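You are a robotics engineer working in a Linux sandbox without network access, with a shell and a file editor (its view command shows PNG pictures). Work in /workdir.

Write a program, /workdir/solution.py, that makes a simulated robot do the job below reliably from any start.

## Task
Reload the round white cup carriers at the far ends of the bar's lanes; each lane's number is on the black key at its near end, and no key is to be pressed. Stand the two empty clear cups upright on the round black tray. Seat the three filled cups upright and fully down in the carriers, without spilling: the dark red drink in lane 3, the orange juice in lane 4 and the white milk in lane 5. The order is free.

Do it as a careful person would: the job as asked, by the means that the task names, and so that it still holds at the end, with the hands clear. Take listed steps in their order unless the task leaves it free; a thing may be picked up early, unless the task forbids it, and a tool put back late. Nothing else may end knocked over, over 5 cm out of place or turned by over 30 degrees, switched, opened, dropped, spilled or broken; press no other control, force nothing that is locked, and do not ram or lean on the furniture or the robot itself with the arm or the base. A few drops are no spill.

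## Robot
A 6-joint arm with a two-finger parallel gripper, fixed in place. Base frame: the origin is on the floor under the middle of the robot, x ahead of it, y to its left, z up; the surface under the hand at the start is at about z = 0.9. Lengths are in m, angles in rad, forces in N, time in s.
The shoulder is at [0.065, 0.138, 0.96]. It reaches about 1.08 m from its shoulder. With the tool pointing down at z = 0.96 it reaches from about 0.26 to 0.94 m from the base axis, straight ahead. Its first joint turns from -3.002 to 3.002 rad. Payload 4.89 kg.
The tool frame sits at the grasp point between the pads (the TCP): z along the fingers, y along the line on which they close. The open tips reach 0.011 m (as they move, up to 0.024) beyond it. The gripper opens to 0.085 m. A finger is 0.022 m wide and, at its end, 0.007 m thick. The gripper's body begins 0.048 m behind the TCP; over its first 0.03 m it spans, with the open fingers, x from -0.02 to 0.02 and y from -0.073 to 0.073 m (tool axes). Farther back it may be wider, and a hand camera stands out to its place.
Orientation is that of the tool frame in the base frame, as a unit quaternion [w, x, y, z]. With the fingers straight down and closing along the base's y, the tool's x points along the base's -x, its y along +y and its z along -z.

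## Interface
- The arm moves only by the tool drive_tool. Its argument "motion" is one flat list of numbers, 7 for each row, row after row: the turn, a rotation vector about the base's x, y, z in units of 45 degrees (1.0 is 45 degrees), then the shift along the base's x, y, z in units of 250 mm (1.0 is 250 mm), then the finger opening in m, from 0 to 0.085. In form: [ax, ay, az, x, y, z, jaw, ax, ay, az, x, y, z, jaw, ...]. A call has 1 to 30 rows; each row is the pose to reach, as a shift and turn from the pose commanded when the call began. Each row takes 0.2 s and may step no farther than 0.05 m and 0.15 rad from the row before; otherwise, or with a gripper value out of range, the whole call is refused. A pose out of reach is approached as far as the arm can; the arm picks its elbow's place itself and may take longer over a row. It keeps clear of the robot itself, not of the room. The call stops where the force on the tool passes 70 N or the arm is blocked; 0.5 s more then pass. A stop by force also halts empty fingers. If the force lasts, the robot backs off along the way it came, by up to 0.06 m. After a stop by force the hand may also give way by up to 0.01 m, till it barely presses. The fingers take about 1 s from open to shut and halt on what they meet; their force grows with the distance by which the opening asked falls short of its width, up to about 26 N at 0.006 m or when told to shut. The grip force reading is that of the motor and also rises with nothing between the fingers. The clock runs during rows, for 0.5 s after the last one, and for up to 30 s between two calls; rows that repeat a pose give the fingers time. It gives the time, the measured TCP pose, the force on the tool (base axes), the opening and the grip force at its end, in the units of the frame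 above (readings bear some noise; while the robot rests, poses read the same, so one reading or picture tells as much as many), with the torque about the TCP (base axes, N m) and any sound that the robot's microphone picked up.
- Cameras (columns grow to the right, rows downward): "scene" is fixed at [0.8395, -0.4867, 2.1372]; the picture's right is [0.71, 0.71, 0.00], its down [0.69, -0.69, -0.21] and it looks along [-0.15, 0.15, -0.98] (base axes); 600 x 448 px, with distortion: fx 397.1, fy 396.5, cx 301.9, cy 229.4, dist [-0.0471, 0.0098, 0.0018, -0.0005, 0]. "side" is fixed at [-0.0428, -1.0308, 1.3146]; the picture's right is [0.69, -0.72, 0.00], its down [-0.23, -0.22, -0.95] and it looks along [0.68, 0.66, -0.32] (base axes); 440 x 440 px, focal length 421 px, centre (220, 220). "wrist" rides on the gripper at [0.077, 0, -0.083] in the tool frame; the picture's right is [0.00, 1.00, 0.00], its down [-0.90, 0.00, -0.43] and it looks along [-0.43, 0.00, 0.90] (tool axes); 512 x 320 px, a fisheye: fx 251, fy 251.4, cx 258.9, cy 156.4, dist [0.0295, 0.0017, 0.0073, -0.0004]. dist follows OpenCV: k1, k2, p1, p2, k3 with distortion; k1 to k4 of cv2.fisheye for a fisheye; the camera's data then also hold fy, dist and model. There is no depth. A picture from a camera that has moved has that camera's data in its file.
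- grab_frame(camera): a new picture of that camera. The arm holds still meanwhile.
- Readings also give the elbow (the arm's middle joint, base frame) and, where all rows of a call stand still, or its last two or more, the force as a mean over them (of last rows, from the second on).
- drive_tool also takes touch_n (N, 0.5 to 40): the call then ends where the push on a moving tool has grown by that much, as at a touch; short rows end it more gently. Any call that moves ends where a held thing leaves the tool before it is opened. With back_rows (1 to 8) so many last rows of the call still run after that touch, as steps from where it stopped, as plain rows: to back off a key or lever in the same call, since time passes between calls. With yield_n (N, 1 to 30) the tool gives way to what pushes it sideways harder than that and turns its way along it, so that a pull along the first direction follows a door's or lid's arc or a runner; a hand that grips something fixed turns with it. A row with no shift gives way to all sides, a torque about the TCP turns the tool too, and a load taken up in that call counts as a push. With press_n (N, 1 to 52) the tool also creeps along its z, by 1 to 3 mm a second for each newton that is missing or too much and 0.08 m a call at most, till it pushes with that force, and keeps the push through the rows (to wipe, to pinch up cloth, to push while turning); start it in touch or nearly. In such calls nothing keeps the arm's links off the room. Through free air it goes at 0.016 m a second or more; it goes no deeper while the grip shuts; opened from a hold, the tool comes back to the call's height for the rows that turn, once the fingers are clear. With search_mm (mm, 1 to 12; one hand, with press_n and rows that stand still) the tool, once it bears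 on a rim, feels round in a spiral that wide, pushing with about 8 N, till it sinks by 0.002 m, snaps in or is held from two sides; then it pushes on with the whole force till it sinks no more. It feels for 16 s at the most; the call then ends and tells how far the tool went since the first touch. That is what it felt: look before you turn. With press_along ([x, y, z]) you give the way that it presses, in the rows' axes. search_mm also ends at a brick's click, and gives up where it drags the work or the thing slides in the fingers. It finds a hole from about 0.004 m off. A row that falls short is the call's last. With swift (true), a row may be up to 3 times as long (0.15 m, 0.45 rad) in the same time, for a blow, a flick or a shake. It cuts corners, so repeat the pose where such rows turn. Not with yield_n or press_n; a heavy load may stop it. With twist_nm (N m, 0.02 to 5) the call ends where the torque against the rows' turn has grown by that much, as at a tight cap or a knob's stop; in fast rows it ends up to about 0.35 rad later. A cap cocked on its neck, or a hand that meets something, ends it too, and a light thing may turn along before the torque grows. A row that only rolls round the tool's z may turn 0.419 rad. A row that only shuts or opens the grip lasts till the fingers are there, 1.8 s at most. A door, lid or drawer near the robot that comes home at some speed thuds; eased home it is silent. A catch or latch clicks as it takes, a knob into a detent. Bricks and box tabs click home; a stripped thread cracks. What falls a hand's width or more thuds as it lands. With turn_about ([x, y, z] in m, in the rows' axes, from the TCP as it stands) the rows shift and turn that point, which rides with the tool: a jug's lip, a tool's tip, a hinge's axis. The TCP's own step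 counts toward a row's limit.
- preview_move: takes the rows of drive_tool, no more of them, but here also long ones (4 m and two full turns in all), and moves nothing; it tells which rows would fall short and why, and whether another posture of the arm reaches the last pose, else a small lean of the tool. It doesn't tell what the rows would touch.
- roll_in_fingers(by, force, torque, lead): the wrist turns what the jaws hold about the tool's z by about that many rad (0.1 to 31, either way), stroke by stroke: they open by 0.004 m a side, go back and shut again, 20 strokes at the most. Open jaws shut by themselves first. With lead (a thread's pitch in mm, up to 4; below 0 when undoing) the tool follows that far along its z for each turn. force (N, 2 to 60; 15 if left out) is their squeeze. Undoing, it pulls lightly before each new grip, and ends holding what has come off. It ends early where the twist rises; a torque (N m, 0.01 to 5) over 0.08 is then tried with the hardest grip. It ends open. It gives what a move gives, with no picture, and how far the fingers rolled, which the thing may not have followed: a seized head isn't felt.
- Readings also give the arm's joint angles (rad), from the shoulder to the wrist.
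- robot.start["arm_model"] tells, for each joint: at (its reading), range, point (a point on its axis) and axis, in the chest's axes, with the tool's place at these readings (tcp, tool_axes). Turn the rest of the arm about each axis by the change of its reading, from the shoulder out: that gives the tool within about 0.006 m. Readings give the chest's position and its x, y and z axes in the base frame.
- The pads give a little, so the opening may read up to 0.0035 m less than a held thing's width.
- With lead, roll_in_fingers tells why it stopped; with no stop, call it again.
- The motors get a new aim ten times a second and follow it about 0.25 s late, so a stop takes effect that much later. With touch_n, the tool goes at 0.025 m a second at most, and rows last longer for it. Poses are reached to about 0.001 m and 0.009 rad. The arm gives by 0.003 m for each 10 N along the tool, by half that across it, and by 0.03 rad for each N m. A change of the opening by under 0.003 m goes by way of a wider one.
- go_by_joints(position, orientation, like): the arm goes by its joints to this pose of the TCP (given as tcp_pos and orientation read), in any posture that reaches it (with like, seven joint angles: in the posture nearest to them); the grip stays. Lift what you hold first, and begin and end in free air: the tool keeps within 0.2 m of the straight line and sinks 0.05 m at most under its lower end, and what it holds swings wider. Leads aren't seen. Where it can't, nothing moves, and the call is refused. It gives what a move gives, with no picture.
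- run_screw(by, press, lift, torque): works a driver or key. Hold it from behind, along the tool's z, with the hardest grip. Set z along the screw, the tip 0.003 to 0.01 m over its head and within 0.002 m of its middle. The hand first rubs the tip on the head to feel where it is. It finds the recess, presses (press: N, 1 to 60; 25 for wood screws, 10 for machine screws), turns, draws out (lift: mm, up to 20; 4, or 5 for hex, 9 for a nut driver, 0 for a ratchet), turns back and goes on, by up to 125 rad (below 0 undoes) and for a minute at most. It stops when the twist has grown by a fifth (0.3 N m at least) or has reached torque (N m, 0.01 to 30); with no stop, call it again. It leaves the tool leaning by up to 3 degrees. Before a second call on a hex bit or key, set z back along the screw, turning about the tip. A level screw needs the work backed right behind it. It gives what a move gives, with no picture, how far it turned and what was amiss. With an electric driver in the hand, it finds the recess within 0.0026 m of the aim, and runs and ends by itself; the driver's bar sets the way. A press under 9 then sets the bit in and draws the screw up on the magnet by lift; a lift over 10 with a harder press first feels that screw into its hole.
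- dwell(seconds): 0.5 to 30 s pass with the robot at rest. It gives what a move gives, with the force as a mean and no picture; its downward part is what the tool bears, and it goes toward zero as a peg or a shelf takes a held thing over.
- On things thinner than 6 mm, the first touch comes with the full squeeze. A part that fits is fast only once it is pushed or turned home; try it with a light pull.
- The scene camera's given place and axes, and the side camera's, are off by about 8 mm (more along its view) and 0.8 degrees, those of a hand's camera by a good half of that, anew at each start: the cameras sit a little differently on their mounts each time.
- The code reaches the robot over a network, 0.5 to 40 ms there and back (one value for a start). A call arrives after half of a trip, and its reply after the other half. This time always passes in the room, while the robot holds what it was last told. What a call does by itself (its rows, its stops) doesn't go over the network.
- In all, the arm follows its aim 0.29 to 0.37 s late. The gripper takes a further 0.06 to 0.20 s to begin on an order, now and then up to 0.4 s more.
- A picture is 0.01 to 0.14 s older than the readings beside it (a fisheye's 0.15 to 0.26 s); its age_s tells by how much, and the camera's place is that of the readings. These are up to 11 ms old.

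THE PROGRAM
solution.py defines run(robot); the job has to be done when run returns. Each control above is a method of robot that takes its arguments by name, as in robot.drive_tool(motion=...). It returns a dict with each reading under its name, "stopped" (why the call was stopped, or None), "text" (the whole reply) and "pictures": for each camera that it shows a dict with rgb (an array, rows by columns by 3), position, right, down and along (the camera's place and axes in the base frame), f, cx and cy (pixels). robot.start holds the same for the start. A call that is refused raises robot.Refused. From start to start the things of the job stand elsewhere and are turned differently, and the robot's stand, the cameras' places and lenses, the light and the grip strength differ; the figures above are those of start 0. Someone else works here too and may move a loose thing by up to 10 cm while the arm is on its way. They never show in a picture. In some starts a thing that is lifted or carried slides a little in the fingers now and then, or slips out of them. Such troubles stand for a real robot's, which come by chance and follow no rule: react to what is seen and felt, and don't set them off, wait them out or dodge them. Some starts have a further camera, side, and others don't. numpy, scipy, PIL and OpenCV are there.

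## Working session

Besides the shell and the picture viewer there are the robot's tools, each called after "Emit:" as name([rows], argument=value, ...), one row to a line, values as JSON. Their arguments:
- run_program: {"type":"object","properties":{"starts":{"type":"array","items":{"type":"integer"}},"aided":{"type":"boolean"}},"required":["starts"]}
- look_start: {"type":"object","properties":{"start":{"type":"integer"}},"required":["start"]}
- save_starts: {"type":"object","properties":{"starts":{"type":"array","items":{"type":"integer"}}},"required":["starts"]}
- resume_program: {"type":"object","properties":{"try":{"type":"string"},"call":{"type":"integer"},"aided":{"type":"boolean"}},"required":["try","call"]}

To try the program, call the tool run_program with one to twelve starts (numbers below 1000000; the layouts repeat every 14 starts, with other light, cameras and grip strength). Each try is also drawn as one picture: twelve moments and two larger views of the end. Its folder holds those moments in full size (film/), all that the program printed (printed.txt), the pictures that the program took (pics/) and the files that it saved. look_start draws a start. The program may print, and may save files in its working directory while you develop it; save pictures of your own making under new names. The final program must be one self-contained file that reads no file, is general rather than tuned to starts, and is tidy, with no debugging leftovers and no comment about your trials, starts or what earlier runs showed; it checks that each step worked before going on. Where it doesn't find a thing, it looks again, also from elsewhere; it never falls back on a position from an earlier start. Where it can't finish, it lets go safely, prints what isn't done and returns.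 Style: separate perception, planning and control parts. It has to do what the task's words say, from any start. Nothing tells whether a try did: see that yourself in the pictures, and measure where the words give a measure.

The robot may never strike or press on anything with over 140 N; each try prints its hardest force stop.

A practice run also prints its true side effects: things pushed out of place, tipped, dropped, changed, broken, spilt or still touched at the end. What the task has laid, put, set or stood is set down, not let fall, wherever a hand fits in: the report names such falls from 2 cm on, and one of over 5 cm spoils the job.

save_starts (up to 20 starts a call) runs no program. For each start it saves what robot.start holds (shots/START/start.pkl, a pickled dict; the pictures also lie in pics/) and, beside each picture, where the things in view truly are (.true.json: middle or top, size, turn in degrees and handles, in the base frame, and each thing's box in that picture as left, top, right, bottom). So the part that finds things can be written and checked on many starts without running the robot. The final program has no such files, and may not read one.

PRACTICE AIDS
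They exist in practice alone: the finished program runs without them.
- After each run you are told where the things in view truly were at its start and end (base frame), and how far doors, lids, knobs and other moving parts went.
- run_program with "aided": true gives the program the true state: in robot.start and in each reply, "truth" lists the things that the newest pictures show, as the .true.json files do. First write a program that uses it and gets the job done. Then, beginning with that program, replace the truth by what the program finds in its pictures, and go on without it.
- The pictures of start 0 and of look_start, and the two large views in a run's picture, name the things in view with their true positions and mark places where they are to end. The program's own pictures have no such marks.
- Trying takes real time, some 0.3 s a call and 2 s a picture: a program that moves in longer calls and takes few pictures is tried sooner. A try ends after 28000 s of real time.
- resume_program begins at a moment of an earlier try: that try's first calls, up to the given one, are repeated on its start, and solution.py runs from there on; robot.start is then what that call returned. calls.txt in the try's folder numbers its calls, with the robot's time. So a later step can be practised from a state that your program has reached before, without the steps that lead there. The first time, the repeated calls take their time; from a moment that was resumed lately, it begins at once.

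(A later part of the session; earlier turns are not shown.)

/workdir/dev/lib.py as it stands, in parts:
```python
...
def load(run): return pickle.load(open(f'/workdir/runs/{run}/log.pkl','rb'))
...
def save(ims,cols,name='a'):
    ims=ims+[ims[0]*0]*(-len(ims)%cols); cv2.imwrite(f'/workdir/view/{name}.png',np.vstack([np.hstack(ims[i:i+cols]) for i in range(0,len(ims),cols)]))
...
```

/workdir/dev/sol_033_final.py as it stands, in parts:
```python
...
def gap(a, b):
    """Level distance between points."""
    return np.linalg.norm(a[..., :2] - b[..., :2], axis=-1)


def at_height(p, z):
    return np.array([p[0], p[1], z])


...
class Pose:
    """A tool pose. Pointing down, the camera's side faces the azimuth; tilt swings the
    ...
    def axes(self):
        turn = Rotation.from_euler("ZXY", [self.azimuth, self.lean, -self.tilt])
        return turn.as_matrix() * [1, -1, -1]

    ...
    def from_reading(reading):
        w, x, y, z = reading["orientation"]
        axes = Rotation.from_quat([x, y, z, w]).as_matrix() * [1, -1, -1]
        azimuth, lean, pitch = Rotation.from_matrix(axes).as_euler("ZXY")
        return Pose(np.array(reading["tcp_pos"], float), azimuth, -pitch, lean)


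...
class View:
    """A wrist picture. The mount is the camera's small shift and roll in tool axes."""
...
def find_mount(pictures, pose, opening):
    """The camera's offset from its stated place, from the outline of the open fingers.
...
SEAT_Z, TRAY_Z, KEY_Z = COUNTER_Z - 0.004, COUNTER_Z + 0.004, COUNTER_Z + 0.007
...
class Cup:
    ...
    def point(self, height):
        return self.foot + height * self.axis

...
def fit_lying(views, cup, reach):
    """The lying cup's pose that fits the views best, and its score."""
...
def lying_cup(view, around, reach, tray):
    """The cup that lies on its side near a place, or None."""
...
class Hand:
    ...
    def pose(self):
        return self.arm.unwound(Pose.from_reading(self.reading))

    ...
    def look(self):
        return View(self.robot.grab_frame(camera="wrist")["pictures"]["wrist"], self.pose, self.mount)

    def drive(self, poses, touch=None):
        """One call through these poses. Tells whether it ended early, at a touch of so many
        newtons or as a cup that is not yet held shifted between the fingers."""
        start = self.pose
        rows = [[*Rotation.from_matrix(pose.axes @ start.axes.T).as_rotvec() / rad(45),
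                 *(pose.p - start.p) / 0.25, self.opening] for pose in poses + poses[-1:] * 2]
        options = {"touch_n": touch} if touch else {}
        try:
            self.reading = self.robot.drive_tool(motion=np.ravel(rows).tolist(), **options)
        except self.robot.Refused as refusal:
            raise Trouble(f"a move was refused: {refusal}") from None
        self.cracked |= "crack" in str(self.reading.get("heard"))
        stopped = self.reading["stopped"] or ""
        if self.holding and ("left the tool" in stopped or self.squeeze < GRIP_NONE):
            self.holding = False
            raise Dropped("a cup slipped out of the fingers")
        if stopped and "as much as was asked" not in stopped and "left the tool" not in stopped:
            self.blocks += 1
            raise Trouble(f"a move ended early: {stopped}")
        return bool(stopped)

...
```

View /workdir/runs/034_start32/film.png

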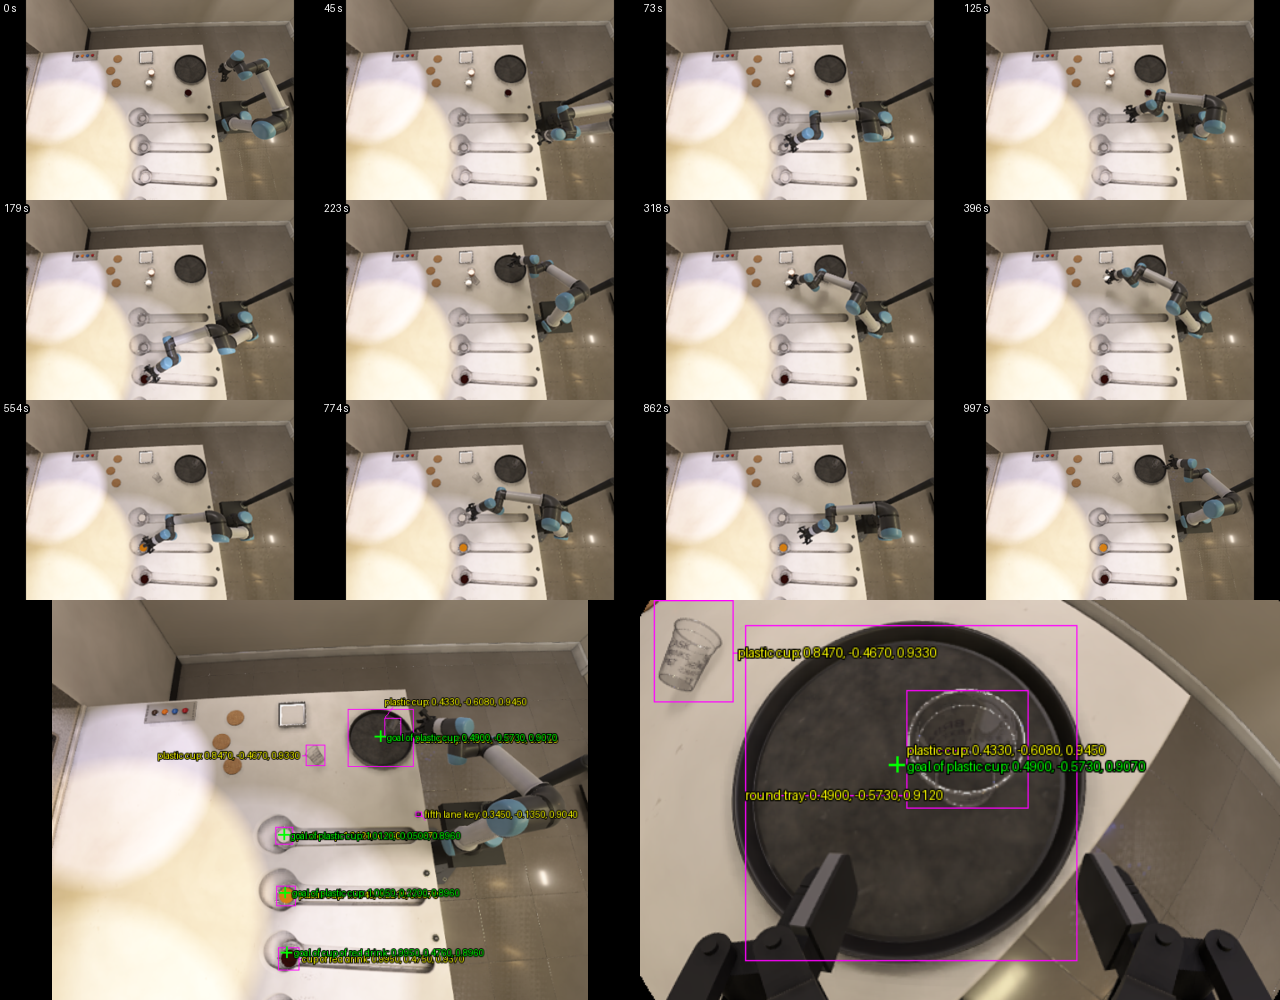

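```bash
cd /workdir; d=runs/034_start32; sed -n '100,175p' $d/calls.txt | tr '\n' ';' | sed 's/drive_tool/d/g; s/grab_frame/G/g'; echo; python3 - <<'E'
import json,glob
for f in sorted(glob.glob('runs/034_start32/pics/*wrist.json'))[20:75]:
    j=json.load(open(f)); print(f.split('/')[-1][:3], [round(x,2) for x in j['position']], [round(x,2) for x in j['along']], end=' | ')
E
```

```text
100 225.1 s d;101 227.5 s d;102 227.5 s G;103 234.0 s d;104 234.1 s G;105 240.8 s d;106 240.9 s G;107 247.7 s d;108 247.8 s G;109 254.4 s d;110 254.4 s G;111 260.7 s d;112 260.7 s G;113 268.4 s d;114 268.4 s G;115 273.8 s d;116 278.1 s d;117 282.4 s d;118 284.6 s d;119 284.6 s G;120 287.0 s d;121 290.3 s d;122 290.3 s G;123 293.8 s d;124 293.8 s G;125 296.5 s d;126 298.9 s d;127 300.8 s d;128 304.1 s d;129 306.3 s d;130 306.3 s G;131 308.7 s d;132 312.0 s d;133 312.0 s G;134 315.4 s d;135 315.5 s G;136 318.2 s d;137 320.6 s d;138 322.5 s d;139 325.9 s d;140 328.0 s d;141 328.0 s G;142 330.4 s d;143 333.7 s d;144 333.7 s G;145 337.1 s d;146 337.1 s G;147 340.2 s d;148 342.7 s d;149 344.8 s d;150 348.2 s d;151 350.3 s d;152 350.3 s G;153 352.7 s d;154 356.0 s d;155 356.1 s G;156 359.4 s d;157 359.5 s G;158 362.5 s d;159 365.1 s d;160 367.2 s d;161 370.5 s d;162 372.6 s d;163 372.7 s G;164 375.1 s d;165 378.4 s d;166 378.4 s G;167 381.9 s d;168 381.9 s G;169 386.0 s d;170 386.0 s G;171 387.9 s d;172 389.4 s d;173 391.2 s d;174 393.3 s d;175 395.8 s d;
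076 [0.55, -0.28, 1.07] [0.3, -0.09, -0.95] | 085 [0.96, 0.46, 1.18] [0.23, 0.2, -0.95] | 088 [0.98, 0.47, 1.1] [0.24, 0.21, -0.95] | 090 [0.98, 0.47, 1.09] [0.24, 0.2, -0.95] | 092 [0.98, 0.47, 1.09] [0.24, 0.2, -0.95] | 095 [0.98, 0.47, 1.09] [0.24, 0.2, -0.95] | 098 [0.99, 0.47, 1.07] [0.24, 0.21, -0.95] | 100 [0.99, 0.47, 1.07] [0.24, 0.2, -0.95] | 103 [0.95, 0.44, 1.12] [0.24, 0.21, -0.95] | 105 [0.91, 0.4, 1.18] [0.24, 0.21, -0.95] | 109 [0.39, -0.48, 1.22] [0.21, -0.18, -0.96] | 112 [0.91, -0.07, 1.18] [0.28, 0.04, -0.96] | 114 [0.96, -0.06, 1.12] [0.28, 0.05, -0.96] | 116 [1.01, -0.05, 1.07] [0.28, 0.05, -0.96] | 128 [0.42, -0.48, 1.21] [0.22, -0.18, -0.96] | 130 [0.36, -0.41, 1.2] [0.22, -0.18, -0.96] | 133 [0.51, -0.42, 1.21] [0.25, -0.14, -0.96] | 135 [0.34, -0.55, 1.2] [0.19, -0.21, -0.96] | 138 [0.5, -0.58, 1.21] [0.22, -0.18, -0.96] | 140 [0.6, -0.36, 1.21] [0.27, -0.09, -0.96] | 143 [0.25, -0.62, 1.21] [0.15, -0.24, -0.96] | 149 [0.96, -0.06, 1.12] [0.28, 0.04, -0.96] | 152 [0.85, -0.38, 1.18] [0.27, -0.09, -0.96] | 154 [0.9, -0.39, 1.12] [0.27, -0.09, -0.96] | 161 [0.96, -0.06, 1.12] [0.28, 0.04, -0.96] | 164 [0.85, -0.38, 1.18] [0.27, -0.09, -0.96] | 166 [0.9, -0.4, 1.12] [0.27, -0.09, -0.96] | 173 [0.96, -0.06, 1.12] [0.28, 0.05, -0.96] | 176 [0.85, -0.38, 1.18] [0.26, -0.09, -0.96] | 179 [0.9, -0.39, 1.12] [0.27, -0.09, -0.96] | 185 [0.96, -0.06, 1.12] [0.28, 0.05, -0.96] | 189 [0.85, -0.38, 1.18] [0.27, -0.09, -0.96] | 191 [0.9, -0.39, 1.12] [0.27, -0.09, -0.96] | 197 [0.96, -0.06, 1.12] [0.28, 0.04, -0.96] | 201 [0.85, -0.38, 1.18] [0.27, -0.09, -0.96] | 203 [0.9, -0.39, 1.12] [0.27, -0.09, -0.96] | 205 [0.94, -0.41, 1.07] [0.27, -0.09, -0.96] | 213 [1.01, -0.05, 1.18] [0.28, 0.05, -0.96] | 215 [1.01, -0.05, 1.1] [0.28, 0.03, -0.96] | 217 [1.01, -0.05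, 1.09] [0.26, 0.05, -0.96] | 220 [1.01, -0.05, 1.07] [0.27, 0.04, -0.96] | 222 [1.01, -0.05, 1.07] [0.27, 0.04, -0.96] | 225 [0.97, -0.06, 1.12] [0.27, 0.04, -0.96] | 227 [0.91, -0.07, 1.18] [0.27, 0.04, -0.96] | 229 [0.39, -0.48, 1.22] [0.21, -0.18, -0.96] | 233 [0.91, 0.18, 1.18] [0.26, 0.12, -0.96] | 236 [0.96, 0.2, 1.12] [0.25, 0.12, -0.96] | 238 [1.0, 0.22, 1.07] [0.25, 0.12, -0.96] | 245 [0.42, -0.59, 1.18] [0.2, -0.2, -0.96] | 249 [0.42, -0.6, 1.11] [0.23, -0.24, -0.94] | 251 [0.42, -0.6, 1.09] [0.24, -0.24, -0.94] | 254 [0.42, -0.6, 1.07] [0.24, -0.24, -0.94] | 256 [0.42, -0.6, 1.07] [0.24, -0.24, -0.94] | 258 [0.39, -0.56, 1.12] [0.24, -0.24, -0.94] | 260 [0.35, -0.52, 1.18] [0.24, -0.24, -0.94] | 
```

```bash
cd /workdir; cat dev/tail.py; cat dev/build.sh; cat dev/ims.py | head -30
```

```text
import pickle as _pickle, traceback as _tb, time as _time
_run=run; _LOG=[]; _F=open('trace.txt','w'); _M=open('moves.txt','w'); _S={}
def _pos(t): return np.array(t.get('centre',t.get('top')))
def _say(*a): print(_S.get('t'),len(_LOG),*a,file=_F,flush=True)
def _tag():
    st=[f.name for f in _tb.extract_stack()]
    return '/'.join(n for n in st[st.index('work')+1:] if n not in('shift_cup','drive','drive_tool','grab_frame','look','_tag')) if 'work' in st else 'x'
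class _Rec:
    def __init__(s,r): s.r=r; s.start=r.start; s.Refused=r.Refused; s.last=r.start; _S['T']=r.start.get('truth'); s.n=0
    def drive_tool(s,**k):
        s.last=d=s.r.drive_tool(**k); _S['t']=d['time']; s.n+=1; p=Pose.from_reading(d)
        print(s.n,d['time'],_tag(),len(k['motion'])//7,d['tcp_pos'],np.degrees([p.azimuth,p.tilt,p.lean]).round(),'jaw',round(k['motion'][-1],4),d['gripper_width'],d['grip_force'],d['force'],(d['stopped'] or '')[:50],file=_M,flush=True)
        x=[l for l in d['text'].split('\n') if 'leant' in l or 'hear' in l or 'reach' in l or 'sound' in l]
        if (d['stopped'] and 'as was asked' not in d['stopped']) or x: _say('STOP call',s.n,(d['stopped'] or '')[:50],x,d['tcp_pos'],d['force'],d['grip_force'])
        return d
    def grab_frame(s,**k):
        d=s.r.grab_frame(**k); _S['T']=d.get('truth'); s.n+=1
        _LOG.append((_tag(),k['camera'],d,s.last)); return d
    def __getattr__(s,n): return getattr(s.r,n)
def _cup(c):
    T=[t for t in _S['T'] or [] if t['name'] in('plastic cup','cup of red drink')]; e=''
    if T:
        t=min(T,key=lambda t:gap(_pos(t),c.point(.041))); e=f" err {((c.point(.041)-_pos(t))*1e3).round(1)} true tilt {t['tilt']}"
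    return f"{c.drink} {c.foot.round(4)} lean {np.degrees(c.lean):.1f}@{np.degrees(np.arctan2(c.axis[1],c.axis[0])):.0f}"+e
def _wrap(name):
    f=globals()[name]
    def g(*a,**k):
        if name=='upright_cups': _S['sc']=[]
        r=f(*a,**k); who=_tb.extract_stack()[-2].name
        if name in('fit_cup','fit_lying','fit_leaning'):
            if name=='fit_cup' and who in('fit_leaning','cup_in_hand','let_go'): pass
            elif who in('upright_cups','lying_cup','<listcomp>'): _S.setdefault('sc',[]).append(round(float(r[1]),2))
            else: _say(who,_cup(r[0]),'s %.2f'%r[1],*(['dent %.3f'%k['dent']] if k else []))
        elif name=='upright_cups': _say(who,_S['sc'][1::2],' | '.join(map(_cup,r))); _S['sc']=[]
        elif name=='lying_cup': _say('lying',_S.get('sc'),r and (_cup(r),round(float(np.degrees(np.arctan2(r.axis[1],r.axis[0])))))); _S['sc']=[]
        elif name=='digit_scores': _say('key',a[1].round(3),sorted([(round(float(v),2),d) for d,v in r.items()])[:-3:-1])
        elif name=='fit_carrier': _say(name,who,r[0],'%.2f'%r[1])
        else: _say(name,who,r)
        return r
    globals()[name]=g
for _n in('fit_cup','fit_leaning','fit_lying','upright_cups','fit_carrier','find_tray','counter_edge','find_mount','digit_scores','lying_cup'): _wrap(_n)
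def run(robot):
    np.set_printoptions(precision=4,suppress=True,linewidth=200); t0=_time.time(); c0=_time.process_time()
    try: _run(_Rec(robot))
    finally:
        _say('END real %.0f cpu %.0f'%(_time.time()-t0,_time.process_time()-c0)); _pickle.dump((robot.start,_LOG),open('log.pkl','wb'))
#!/bin/bash
cd /workdir
if [ "$1" = final ]; then cat src/*.py > solution.py; else cat src/*.py dev/tail.py > solution.py; fi
python3 -m py_compile solution.py && wc -l solution.py
import pickle,sys,numpy as np,cv2
L=pickle.load(open(f'/workdir/runs/{sys.argv[1]}/im.pkl','rb')); c=int(sys.argv[2])
L=[cv2.resize(i[90:,100:412,::-1],None,fx=float(sys.argv[3]),fy=float(sys.argv[3]),interpolation=cv2.INTER_CUBIC) for i in L]; L+=[L[0]*0]*(-len(L)%c)
cv2.imwrite('/workdir/view/a.png',np.vstack([np.hstack(L[i:i+c]) for i in range(0,len(L),c)]))
```

```bash
cd /workdir; python3 - <<'E'
from PIL import Image, ImageDraw
ns=[128,130,133,135,138,140,143,152,154]
S=Image.new('RGB',(512*3,320*3))
for i,n in enumerate(ns):
    im=Image.open(f'runs/034_start32/pics/{n:03d}_wrist.png').convert('RGB'); ImageDraw.Draw(im).text((4,4),str(n),fill=(255,0,0)); S.paste(im,((i%3)*512,(i//3)*320))
S.save('view/a.png')
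E
```

```text
(no output)
```

View /workdir/view/a.png

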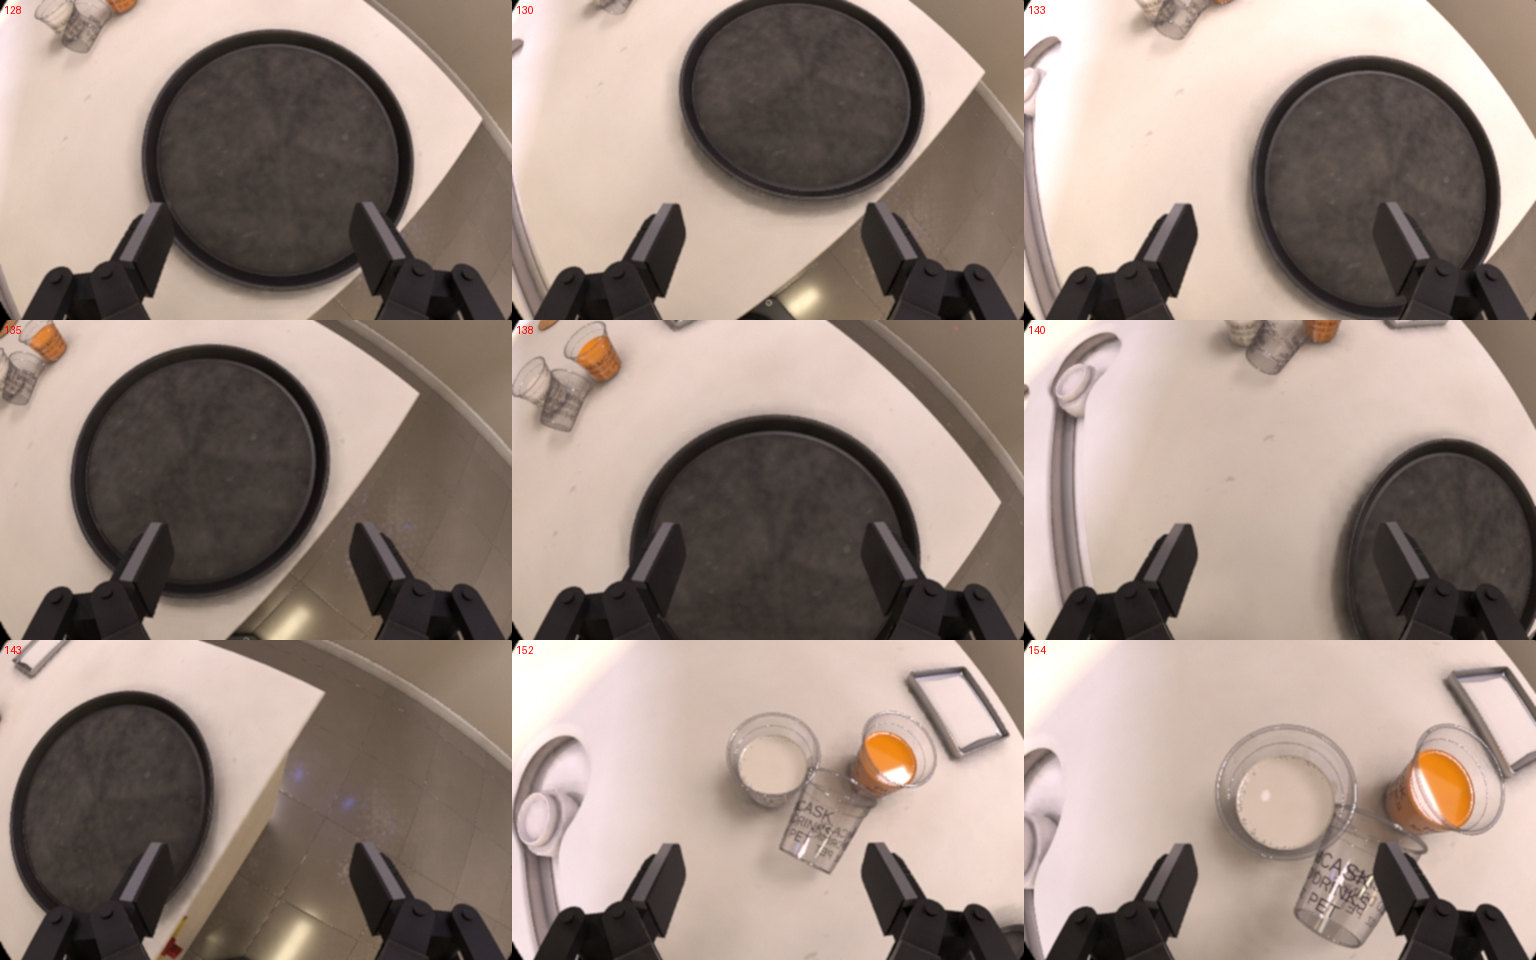

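```bash
cd /workdir; sed -n '86,102p' runs/034_start32/calls.txt | tr '\n' ';'; bash dev/build.sh; grep -l "slipped" runs/*/printed.txt | tr '\n' ' '; for f in $(grep -l "left the tool" runs/*/moves.txt | tail -14); do echo $f; grep -B1 "left the tool" $f | cut -c1-190; done
```

```text
86 193.7 s grab_frame;87 199.3 s drive_tool;88 199.3 s grab_frame;89 202.8 s drive_tool;90 202.8 s grab_frame;91 206.9 s drive_tool;92 206.9 s grab_frame;93 208.8 s drive_tool;94 210.3 s drive_tool;95 212.0 s drive_tool;96 214.1 s drive_tool;97 216.7 s drive_tool;98 220.6 s drive_tool;99 223.4 s drive_tool;100 225.1 s drive_tool;101 227.5 s drive_tool;102 227.5 s grab_frame;1538 solution.py
runs/012_start0/printed.txt runs/012_start8/printed.txt runs/013_start4/printed.txt runs/015_start0/printed.txt runs/015_start3/printed.txt runs/016_start19/printed.txt runs/016_start26/printed.txt runs/031_start20/printed.txt runs/031_start3/printed.txt runs/031_start4/printed.txt runs/032_start136/printed.txt runs/034_start31/printed.txt runs/034_start32/printed.txt runs/013_start0/moves.txt
91 203.2 pick_upright/close_in/grip/set_opening 3 [1.0031, 0.1184, 0.9545] [19. 42. -0.] jaw 0.0734 0.0735 0.3 [-0.5, 0.2, 0.3] 
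92 205.2 pick_upright/close_in/grip/set_opening 3 [1.0029, 0.1187, 0.9537] [19. 42. -0.] jaw 0.0702 0.0718 3.0 [-0.1, -0.1, 0.1] stopped in row 3: the held thing left the tool; th
--
124 271.7 pick_upright/close_in/grip/set_opening 3 [0.7997, -0.6688, 0.9583] [-30.  42.  -0.] jaw 0.0734 0.0737 0.3 [0.6, -0.1, 0.5] 
125 273.9 pick_upright/close_in/grip/set_opening 3 [0.7999, -0.6691, 0.9567] [-30.  42.  -0.] jaw 0.0702 0.0712 2.4 [-0.3, 0.6, -0.9] stopped in row 3: the held thing left the tool; th
--
184 394.4 pick_upright/close_in/grip/set_opening 3 [0.8685, -0.4981, 0.9583] [-20.  42.   0.] jaw 0.0734 0.074 0.4 [-0.4, -1.5, 0.4] 
185 396.4 pick_upright/close_in/grip/set_opening 3 [0.8688, -0.4976, 0.9576] [-20.  42.   0.] jaw 0.0702 0.0717 3.3 [-0.1, -0.7, 0.4] stopped in row 3: the held thing left the tool; th
186 397.7 pick_upright/close_in/grip/set_opening 3 [0.8687, -0.4973, 0.9566] [-20.  42.  -0.] jaw 0.0702 0.0717 2.8 [-0.4, -0.3, 0.9] stopped in row 3: the held thing left the tool; th
runs/013_start4/moves.txt
118 249.6 set_down/travel/move 9 [1.0085, -0.0534, 1.0648] [ 9. 42.  0.] jaw 0.067 0.0684 5.8 [0.0, -0.1, 0.2] 
119 252.7 set_down/travel/move 16 [0.8134, -0.3759, 1.0651] [-14.  42.   0.] jaw 0.067 0.0672 0.0 [0.8, -0.3, -0.2] stopped in row 13: the held thing left the tool; t
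runs/015_start0/moves.txt
92 204.8 pick_upright/close_in/grip/set_opening 3 [1.0031, 0.1184, 0.9533] [19. 42. -0.] jaw 0.0734 0.0737 0.4 [0.2, -0.4, -0.8] 
93 206.9 pick_upright/close_in/grip/set_opening 3 [1.0027, 0.1183, 0.9532] [19. 42. -0.] jaw 0.0702 0.0712 1.4 [-0.2, 0.7, 0.6] stopped in row 3: the held thing left the tool; th
--
102 228.6 set_down/travel/move 5 [0.3645, -0.5514, 1.0644] [-49.  42.   1.] jaw 0.0638 0.0677 11.4 [0.0, 0.0, 0.6] 
103 230.7 set_down/touch_down/move 9 [0.365, -0.5501, 1.0023] [-49.  42.   1.] jaw 0.0638 0.0673 0.1 [1.0, 0.0, -1.8] stopped in row 9: the held thing left the tool; th
--
116 258.6 right_cup/close_in/grip/set_opening 3 [0.3565, -0.6376, 0.9398] [-61. -27.   0.] jaw 0.0734 0.0739 0.0 [-0.8, 0.0, 0.4] 
117 260.8 right_cup/close_in/grip/set_opening 3 [0.3561, -0.6374, 0.9399] [-61. -27.   0.] jaw 0.0702 0.0714 2.6 [-0.2, -0.4, 0.8] stopped in row 3: the held thing left the tool; th
runs/015_start3/moves.txt
94 207.4 pick_upright/close_in/grip/set_opening 3 [1.0087, -0.0513, 0.9531] [ 9. 42.  0.] jaw 0.0734 0.0741 0.0 [0.7, 0.1, -0.7] 
95 209.2 pick_upright/close_in/grip/set_opening 3 [1.0087, -0.0517, 0.9522] [ 9. 42.  0.] jaw 0.0702 0.0704 0.1 [0.9, 1.3, 0.3] stopped in row 3: the held thing left the tool; th
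--
101 222.1 set_down/travel/move 17 [0.7643, -0.458, 1.0665] [-21.  42.   0.] jaw 0.0638 0.0667 11.0 [-0.4, 0.1, -0.2] 
102 226.5 set_down/travel/move 17 [0.3894, -0.6441, 1.0641] [-50.  42.   1.] jaw 0.0638 0.0634 0.2 [-0.7, 0.5, 0.5] stopped in row 17: the held thing left the tool; t
--
234 519.9 set_down/travel/move 9 [1.0024, 0.2185, 1.0649] [25. 42.  0.] jaw 0.067 0.0697 11.4 [0.2, 0.1, -0.1] 
235 524.5 set_down/travel/move 18 [0.8495, -0.2785, 1.0658] [-8. 42.  0.] jaw 0.067 0.067 0.2 [-0.6, -0.3, -0.6] stopped in row 18: the held thing left the tool; t
runs/015_start4/moves.txt
91 204.8 pick_upright/close_in/grip/set_opening 3 [1.0081, -0.0506, 0.9538] [ 9. 42. -0.] jaw 0.0734 0.0738 0.3 [0.2, 0.6, 0.1] 
92 206.7 pick_upright/close_in/grip/set_opening 3 [1.0079, -0.0507, 0.9535] [ 9. 42. -0.] jaw 0.0702 0.0705 0.9 [0.2, 0.8, -0.5] stopped in row 3: the held thing left the tool; th
runs/015_start9/moves.txt
93 209.9 pick_upright/close_in/grip/set_opening 3 [0.959, -0.0014, 0.955] [12. 42.  0.] jaw 0.0734 0.0742 0.7 [-0.4, 0.3, 0.7] 
94 212.3 pick_upright/close_in/grip/set_opening 3 [0.9592, -0.0007, 0.9541] [12. 42. -0.] jaw 0.0702 0.071 2.9 [-0.6, -0.2, 0.2] stopped in row 3: the held thing left the tool; th
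runs/016_start15/moves.txt
90 195.1 pick_upright/close_in/grip/set_opening 3 [1.002, 0.018, 0.9536] [13. 42.  0.] jaw 0.0734 0.0739 0.1 [-1.7, 0.3, -0.2] 
91 197.0 pick_upright/close_in/grip/set_opening 3 [1.0017, 0.0179, 0.9535] [13. 42.  0.] jaw 0.0702 0.0711 2.0 [0.2, 0.0, 1.0] stopped in row 3: the held thing left the tool; th
--
182 376.1 pick_upright/close_in/grip/set_opening 3 [0.9692, -0.5082, 0.9579] [-17.  44.  -0.] jaw 0.0734 0.0738 0.1 [0.0, 0.0, 0.4] 
183 377.7 pick_upright/close_in/grip/set_opening 3 [0.9691, -0.5081, 0.9584] [-17.  44.  -0.] jaw 0.0702 0.0716 4.0 [0.3, 1.2, -0.4] stopped in row 3: the held thing left the tool; th
runs/016_start19/moves.txt
61 137.4 set_down/travel/move 17 [0.7692, -0.4672, 1.0654] [-21.  42.  -0.] jaw 0.067 0.07 8.0 [-0.4, -0.2, -0.4] 
62 141.3 set_down/travel/move 17 [0.391, -0.6716, 1.0655] [-52.  42.  -0.] jaw 0.067 0.0677 0.2 [-0.6, -1.6, -0.3] stopped in row 17: the held thing left the tool; t
--
79 182.1 right_cup/close_in/grip/set_opening 3 [0.5678, -0.7062, 0.9462] [115.   0. -24.] jaw 0.0734 0.0735 0.1 [-0.3, -0.3, 0.4] 
80 184.3 right_cup/close_in/grip/set_opening 3 [0.5676, -0.7065, 0.9456] [115.   1. -24.] jaw 0.0702 0.0707 0.7 [0.2, -0.3, 0.7] stopped in row 3: the held thing left the tool; th
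runs/016_start26/moves.txt
103 229.4 set_down/touch_down/move 9 [0.5016, -0.4038, 0.9979] [-30.  42.  -0.] jaw 0.067 0.0703 6.8 [-0.6, 0.1, -0.1] 
105 232.8 set_down/touch_down/move 6 [0.5031, -0.4055, 0.9802] [-30.  42.  -0.] jaw 0.067 0.0669 0.0 [-0.6, -0.3, 0.7] stopped in row 6: the held thing left the tool; th
--
124 280.1 right_cup/set_down/move 7 [0.428, -0.5379, 0.9629] [-73. -34. -12.] jaw 0.067 0.0699 7.3 [-0.1, 0.2, -0.3] 
125 282.4 right_cup/set_down/travel/move 10 [0.4294, -0.5371, 1.0588] [-73. -34. -12.] jaw 0.067 0.0676 0.0 [-0.1, 0.4, 0.2] stopped in row 9: the held thing left the tool; th
--
150 356.6 right_cup/set_down/travel/move 21 [0.4564, -0.4985, 1.0956] [177.  -0.   0.] jaw 0.0638 0.0689 10.6 [-0.5, 0.8, -0.5] 
151 361.0 right_cup/set_down/travel/move 21 [0.4809, -0.4555, 1.0954] [78.  0. -0.] jaw 0.0638 0.064 0.0 [0.2, 0.3, 0.4] stopped in row 20: the held thing left the tool; t
runs/016_start27/moves.txt
61 136.1 pick_upright/close_in/grip/set_opening 3 [0.6858, -0.4009, 0.9585] [-20.  44.   0.] jaw 0.0734 0.0731 0.1 [-1.0, 0.1, -0.4] 
62 138.0 pick_upright/close_in/grip/set_opening 3 [0.6855, -0.4007, 0.9572] [-20.  44.   0.] jaw 0.0702 0.0714 4.4 [0.6, 0.0, 0.2] stopped in row 3: the held thing left the tool; th
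--
124 261.7 pick_upright/close_in/grip/set_opening 3 [0.9761, -0.3878, 0.9581] [-11.  42.  -0.] jaw 0.0734 0.074 0.1 [-0.7, 0.1, -0.4] 
125 263.9 pick_upright/close_in/grip/set_opening 3 [0.9764, -0.3879, 0.9582] [-11.  42.  -0.] jaw 0.0702 0.071 0.1 [-0.1, -0.2, -0.2] stopped in row 3: the held thing left the tool; th
126 265.1 pick_upright/close_in/grip/set_opening 3 [0.9765, -0.3879, 0.9582] [-11.  42.  -0.] jaw 0.0702 0.0711 0.3 [-0.3, 0.9, -0.9] 
127 267.0 pick_upright/close_in/grip/set_opening 3 [0.976, -0.3878, 0.9578] [-11.  42.  -0.] jaw 0.067 0.0673 0.5 [0.0, 1.2, -0.6] stopped in row 3: the held thing left the tool; th
128 268.2 pick_upright/close_in/grip/set_opening 3 [0.976, -0.3878, 0.9578] [-11.  42.  -0.] jaw 0.067 0.0676 0.2 [-0.3, -0.8, -0.3] 
129 270.4 pick_upright/close_in/grip/set_opening 3 [0.9755, -0.3877, 0.9571] [-11.  42.  -0.] jaw 0.0638 0.065 3.3 [0.1, 0.0, -0.4] stopped in row 3: the held thing left the tool; th
--
158 326.9 pick_upright/close_in/grip/set_opening 3 [1.0077, -0.046, 0.9537] [ 9. 42. -0.] jaw 0.067 0.0673 0.6 [0.8, 0.6, -0.1] 
159 328.7 pick_upright/close_in/grip/set_opening 3 [1.0075, -0.0461, 0.9533] [ 9. 42. -0.] jaw 0.0638 0.0656 0.1 [0.1, 0.3, 0.2] stopped in row 3: the held thing left the tool; th
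160 330.6 pick_upright/close_in/grip/set_opening 3 [1.0074, -0.0461, 0.9534] [ 9. 42. -0.] jaw 0.0638 0.0646 1.0 [-0.7, 0.1, 0.1] 
161 333.1 pick_upright/close_in/grip/set_opening 3 [1.0071, -0.0464, 0.9522] [ 9. 42. -0.] jaw 0.0606 0.0748 0.1 [-0.2, -0.1, 0.6] stopped in row 3: the held thing left the tool; th
--
188 384.7 pick_upright/close_in/grip/set_opening 3 [1.0074, -0.0466, 0.9556] [ 9. 42.  0.] jaw 0.0638 0.0645 0.3 [0.4, 0.0, 0.0] 
189 386.9 pick_upright/close_in/grip/set_opening 3 [1.0073, -0.046, 0.9551] [ 9. 42.  0.] jaw 0.0606 0.0613 2.1 [-0.5, 1.4, -0.1] stopped in row 3: the held thing left the tool; th
--
297 587.5 pick_upright/close_in/grip/set_opening 3 [1.0116, -0.0499, 0.9614] [10. 41.  0.] jaw 0.0638 0.0643 0.6 [-0.6, 0.5, 0.3] 
298 589.6 pick_upright/close_in/grip/set_opening 3 [1.0114, -0.05, 0.9618] [10. 42.  0.] jaw 0.0606 0.0626 5.3 [-1.1, -0.2, 0.9] stopped in row 3: the held thing left the tool; th
--
324 645.8 pick_upright/close_in/grip/set_opening 3 [1.0062, -0.044, 0.9584] [10. 42. -0.] jaw 0.0638 0.0638 0.0 [-0.3, -0.6, -0.3] 
325 647.7 pick_upright/close_in/grip/set_opening 3 [1.0066, -0.0436, 0.9576] [10. 42. -0.] jaw 0.0606 0.0621 2.2 [0.5, -0.9, 0.1] stopped in row 3: the held thing left the tool; th
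--
379 743.2 pick_upright/close_in/grip/set_opening 3 [1.0056, -0.0457, 0.9556] [ 9. 42. -0.] jaw 0.0638 0.0638 0.0 [1.0, 0.0, 0.1] 
380 745.0 pick_upright/close_in/grip/set_opening 3 [1.0062, -0.0447, 0.9549] [ 9. 42. -0.] jaw 0.0606 0.0608 2.8 [-0.1, -0.9, 0.7] stopped in row 3: the held thing left the tool; th
runs/031_start20/moves.txt
96 212.3 set_down/travel/move 16 [0.4075, -0.5064, 1.0633] [-43.  42.  -0.] jaw 0.0668 0.0701 9.6 [0.4, 0.1, -0.8] 
98 216.2 set_down/touch_down/move 9 [0.4079, -0.5035, 0.9971] [-43.  42.   1.] jaw 0.0668 0.0669 0.1 [0.5, 0.5, 0.1] stopped in row 9: the held thing left the tool; th
runs/031_start3/moves.txt
97 213.4 set_down/travel/move 17 [0.7653, -0.4551, 1.0671] [-21.  42.  -0.] jaw 0.0668 0.0699 9.3 [0.4, -0.8, -0.6] 
98 216.8 set_down/travel/move 17 [0.4383, -0.6337, 1.0635] [-47.  42.   0.] jaw 0.0668 0.0672 0.1 [0.1, 0.1, 0.4] stopped in row 15: the held thing left the tool; t
--
116 261.0 right_cup/lay_down/travel/move 6 [0.41, -0.6635, 1.0949] [-88.  -0.  -0.] jaw 0.0668 0.07 7.9 [0.3, 0.1, -0.1] 
117 264.1 right_cup/lay_down/travel/move 16 [0.4352, -0.6262, 1.0939] [-153.   -0.   -0.] jaw 0.0668 0.0669 0.1 [1.3, 0.1, 0.9] stopped in row 14: the held thing left the tool; t
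runs/032_start136/moves.txt
151 312.9 set_down/travel/move 9 [1.0032, 0.2175, 1.0648] [25. 42.  0.] jaw 0.066 0.07 10.9 [-0.4, -0.2, 1.0] 
152 317.5 set_down/travel/move 19 [0.921, -0.3288, 1.0649] [-9. 42. -0.] jaw 0.066 0.0661 0.0 [-0.2, 0.2, -0.2] stopped in row 19: the held thing left the tool; t
```

```bash
cd /workdir; cat > dev/pv.py <<'E'
"""views from a run's pics folder"""
import json,glob,sys,numpy as np
from PIL import Image
from scipy.spatial.transform import Rotation
ns={}
exec(''.join(open(f).read() for f in sorted(glob.glob('/workdir/src/*.py'))),sys.modules[__name__].__dict__)
def pic(f):
    j=json.load(open(f)); j={k:(np.array(v) if isinstance(v,list) and k!='dist' else v) for k,v in j.items()}
    j['rgb']=np.array(Image.open(f[:-4]+'png').convert('RGB')); return j
_c0=None
def views(run):
    fs=sorted(glob.glob(f'/workdir/runs/{run}/pics/*_wrist.json'),key=lambda f:int(f.split('/')[-1].split('_')[0])); fs=[f for f in fs if 'true' not in f]
    P=[pic(f) for f in fs]; out={}
    C=np.array([[0,1,0],[-0.9022,0,-0.4314],[-0.4314,0,0.9022]]); poses=[]
    for p in P:
        A=np.array([p['right'],p['down'],p['along']]).T@C
        u,_,vt=np.linalg.svd(A); A=u@vt
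        q=Rotation.from_matrix(A).as_quat()
        poses.append(Pose.from_reading({'orientation':[q[3],*q[:3]],'tcp_pos':p['position']-A@[0.077,0,-0.083]}))
    m=find_mount(P[1:8],poses[7],0.085)
    return {int(f.split('/')[-1].split('_')[0]):View(p,po,m) for f,p,po in zip(fs,P,poses)},m
E
cat > dev/t46.py <<'E'
import sys; sys.path.insert(0,'/workdir/dev'); import pv; from pv import *
import time
pv.CUP_CLEAR=0
V,m=views('034_start32'); print(m.round(4),len(V))
tray=np.array([.49,-.573,.904]); true=np.array([.847,-.467,.933])
for n,v in V.items():
    if n<128 or v.pose.p[2]<1.05: continue
    aim=at_height(v.pose.p+v.pose.axes[:,2]*(v.pose.p[2]-0.958)/-v.pose.axes[2,2],TRAY_Z)
    if gap(aim,true)>0.3 and n%3: continue
    t=time.time()
    try: c=lying_cup(v,aim,0.17,tray)
    except Exception as e: print(n,'ERR',e); continue
    if c is None: print(n,'none'); continue
    s=fit_lying([v],c,0.001)[1]
    print(n,'z%.2f'%v.pose.p[2],'aim',aim[:2].round(2),'d%.2f'%gap(aim,true),'->',c.point(.041)[:2].round(3),'az%.0f'%np.degrees(np.arctan2(c.axis[1],c.axis[0])),'s%.2f'%s,'HIT' if gap(c.point(.041),true)<.02 else '','%.1fs'%(time.time()-t))
E
python3 dev/t46.py
```

```text
[-0.0034 -0.0009  0.0064 -0.0034] 167
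133 z1.09 aim [ 0.61 -0.48] d0.24 -> [ 0.581 -0.605] az68 s0.10  3.0s
135 z1.09 aim [ 0.42 -0.63] d0.46 -> [ 0.416 -0.66 ] az140 s0.09  3.4s
138 z1.09 aim [ 0.59 -0.65] d0.31 -> [ 0.547 -0.664] az36 s0.10  3.1s
140 z1.09 aim [ 0.72 -0.4 ] d0.15 -> [ 0.876 -0.438] az-46 s0.14  3.2s
152 z1.07 aim [ 0.94 -0.41] d0.11 -> [ 0.875 -0.437] az-47 s0.30  3.4s
164 z1.07 aim [ 0.94 -0.41] d0.11 -> [ 0.873 -0.44 ] az-46 s0.37  3.3s
176 z1.07 aim [ 0.94 -0.41] d0.11 -> [ 0.875 -0.441] az-46 s0.34  3.4s
189 z1.07 aim [ 0.94 -0.41] d0.11 -> [ 0.875 -0.441] az-46 s0.35  3.6s
201 z1.07 aim [ 0.94 -0.41] d0.11 -> [ 0.873 -0.444] az-47 s0.38  3.3s
213 z1.07 aim [ 1.1  -0.03] d0.50 -> [ 0.965 -0.125] az163 s0.09  3.1s
268 z1.07 aim [ 0.91 -0.53] d0.09 -> [ 0.848 -0.468] az-56 s0.28 HIT 3.9s
300 z1.07 aim [1.   0.22] d0.70 -> [1.012 0.23 ] az-67 s0.10  3.0s
312 z1.17 aim [0.96 0.13] d0.61 -> [1.007 0.226] az113 s0.14  3.2s
314 z1.17 aim [ 0.93 -0.27] d0.22 -> [ 0.96  -0.106] az-136 s0.09  3.3s
316 z1.17 aim [ 0.74 -0.61] d0.18 -> [ 0.856 -0.487] az-166 s0.13  3.2s
318 z1.20 aim [ 0.46 -0.31] d0.42 -> [ 0.505 -0.438] az172 s0.10  3.3s
327 z1.07 aim [ 0.53 -0.5 ] d0.32 -> [ 0.436 -0.639] az-22 s0.16  3.4s
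330 z1.07 aim [0.9  0.45] d0.92 -> [0.948 0.452] az105 s0.10  3.2s
338 z1.07 aim [ 0.84 -0.46] d0.01 -> [ 0.848 -0.467] az-57 s0.38 HIT 3.2s
357 z1.10 aim [0.81 0.58] d1.05 -> [0.913 0.493] az-9 s0.12  3.2s
363 z1.10 aim [ 0.92 -0.46] d0.08 -> [ 0.847 -0.466] az-56 s0.44 HIT 3.3s
365 z1.15 aim [ 0.71 -0.7 ] d0.27 -> [ 0.585 -0.623] az-31 s0.08  3.1s
367 z1.15 aim [ 0.65 -0.32] d0.25 -> [ 0.583 -0.471] az132 s0.09  3.3s
369 z1.12 aim [ 0.46 -0.15] d0.50 -> [ 0.596 -0.057] az-12 s0.06  3.2s
372 z1.07 aim [ 0.84 -0.46] d0.01 -> [ 0.848 -0.467] az-57 s0.36 HIT 3.5s
375 z1.07 aim [0.98 0.61] d1.08 -> [0.99  0.485] az-28 s0.10  3.1s
381 z1.07 aim [0.65 0.5 ] d0.99 -> [0.806 0.484] az86 s0.09  3.3s
405 z1.07 aim [ 1.01 -0.05] d0.45 -> [ 1.014 -0.118] az-179 s0.08  2.7s
411 z1.20 aim [0.45 0.33] d0.89 -> [0.527 0.253] az-176 s0.06  3.0s
417 z1.17 aim [ 0.93 -0.27] d0.22 -> [ 0.949 -0.101] az-132 s0.08  2.8s
419 z1.17 aim [ 0.74 -0.61] d0.18 -> [ 0.856 -0.487] az-165 s0.14  3.4s
423 z1.20 aim [ 0.57 -0.  ] d0.54 -> [ 0.71  -0.038] az-175 s0.10  3.9s
429 z1.07 aim [ 0.94 -0.09] d0.39 -> [ 1.001 -0.054] az18 s0.09  2.7s
432 z1.07 aim [0.93 0.18] d0.65 -> [1.007 0.226] az111 s0.10  2.7s
434 z1.07 aim [ 0.84 -0.46] d0.01 -> [ 0.849 -0.468] az-57 s0.38 HIT 3.1s
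450 z1.12 aim [0.46 0.15] d0.72 -> [0.502 0.237] az-13 s0.06  3.2s
459 z1.10 aim [ 1.04 -0.07] d0.44 -> [ 1.014 -0.045] az29 s0.08  3.3s
461 z1.10 aim [ 0.92 -0.46] d0.07 -> [ 0.847 -0.466] az-56 s0.40 HIT 3.5s
463 z1.15 aim [ 0.71 -0.7 ] d0.27 -> [ 0.56  -0.666] az-153 s0.07  3.4s
465 z1.15 aim [ 0.65 -0.31] d0.25 -> [ 0.583 -0.471] az132 s0.08  3.2s
469 z1.07 aim [ 0.84 -0.46] d0.01 -> [ 0.849 -0.468] az-57 s0.38 HIT 3.3s
471 z1.07 aim [0.83 0.24] d0.70 -> [1.001 0.221] az-166 s0.10  3.1s
492 z1.07 aim [0.99 0.47] d0.95 -> [0.985 0.474] az41 s0.07  3.4s
498 z1.07 aim [ 0.43 -0.61] d0.44 -> [ 0.435 -0.616] az-96 s0.15  4.1s
```

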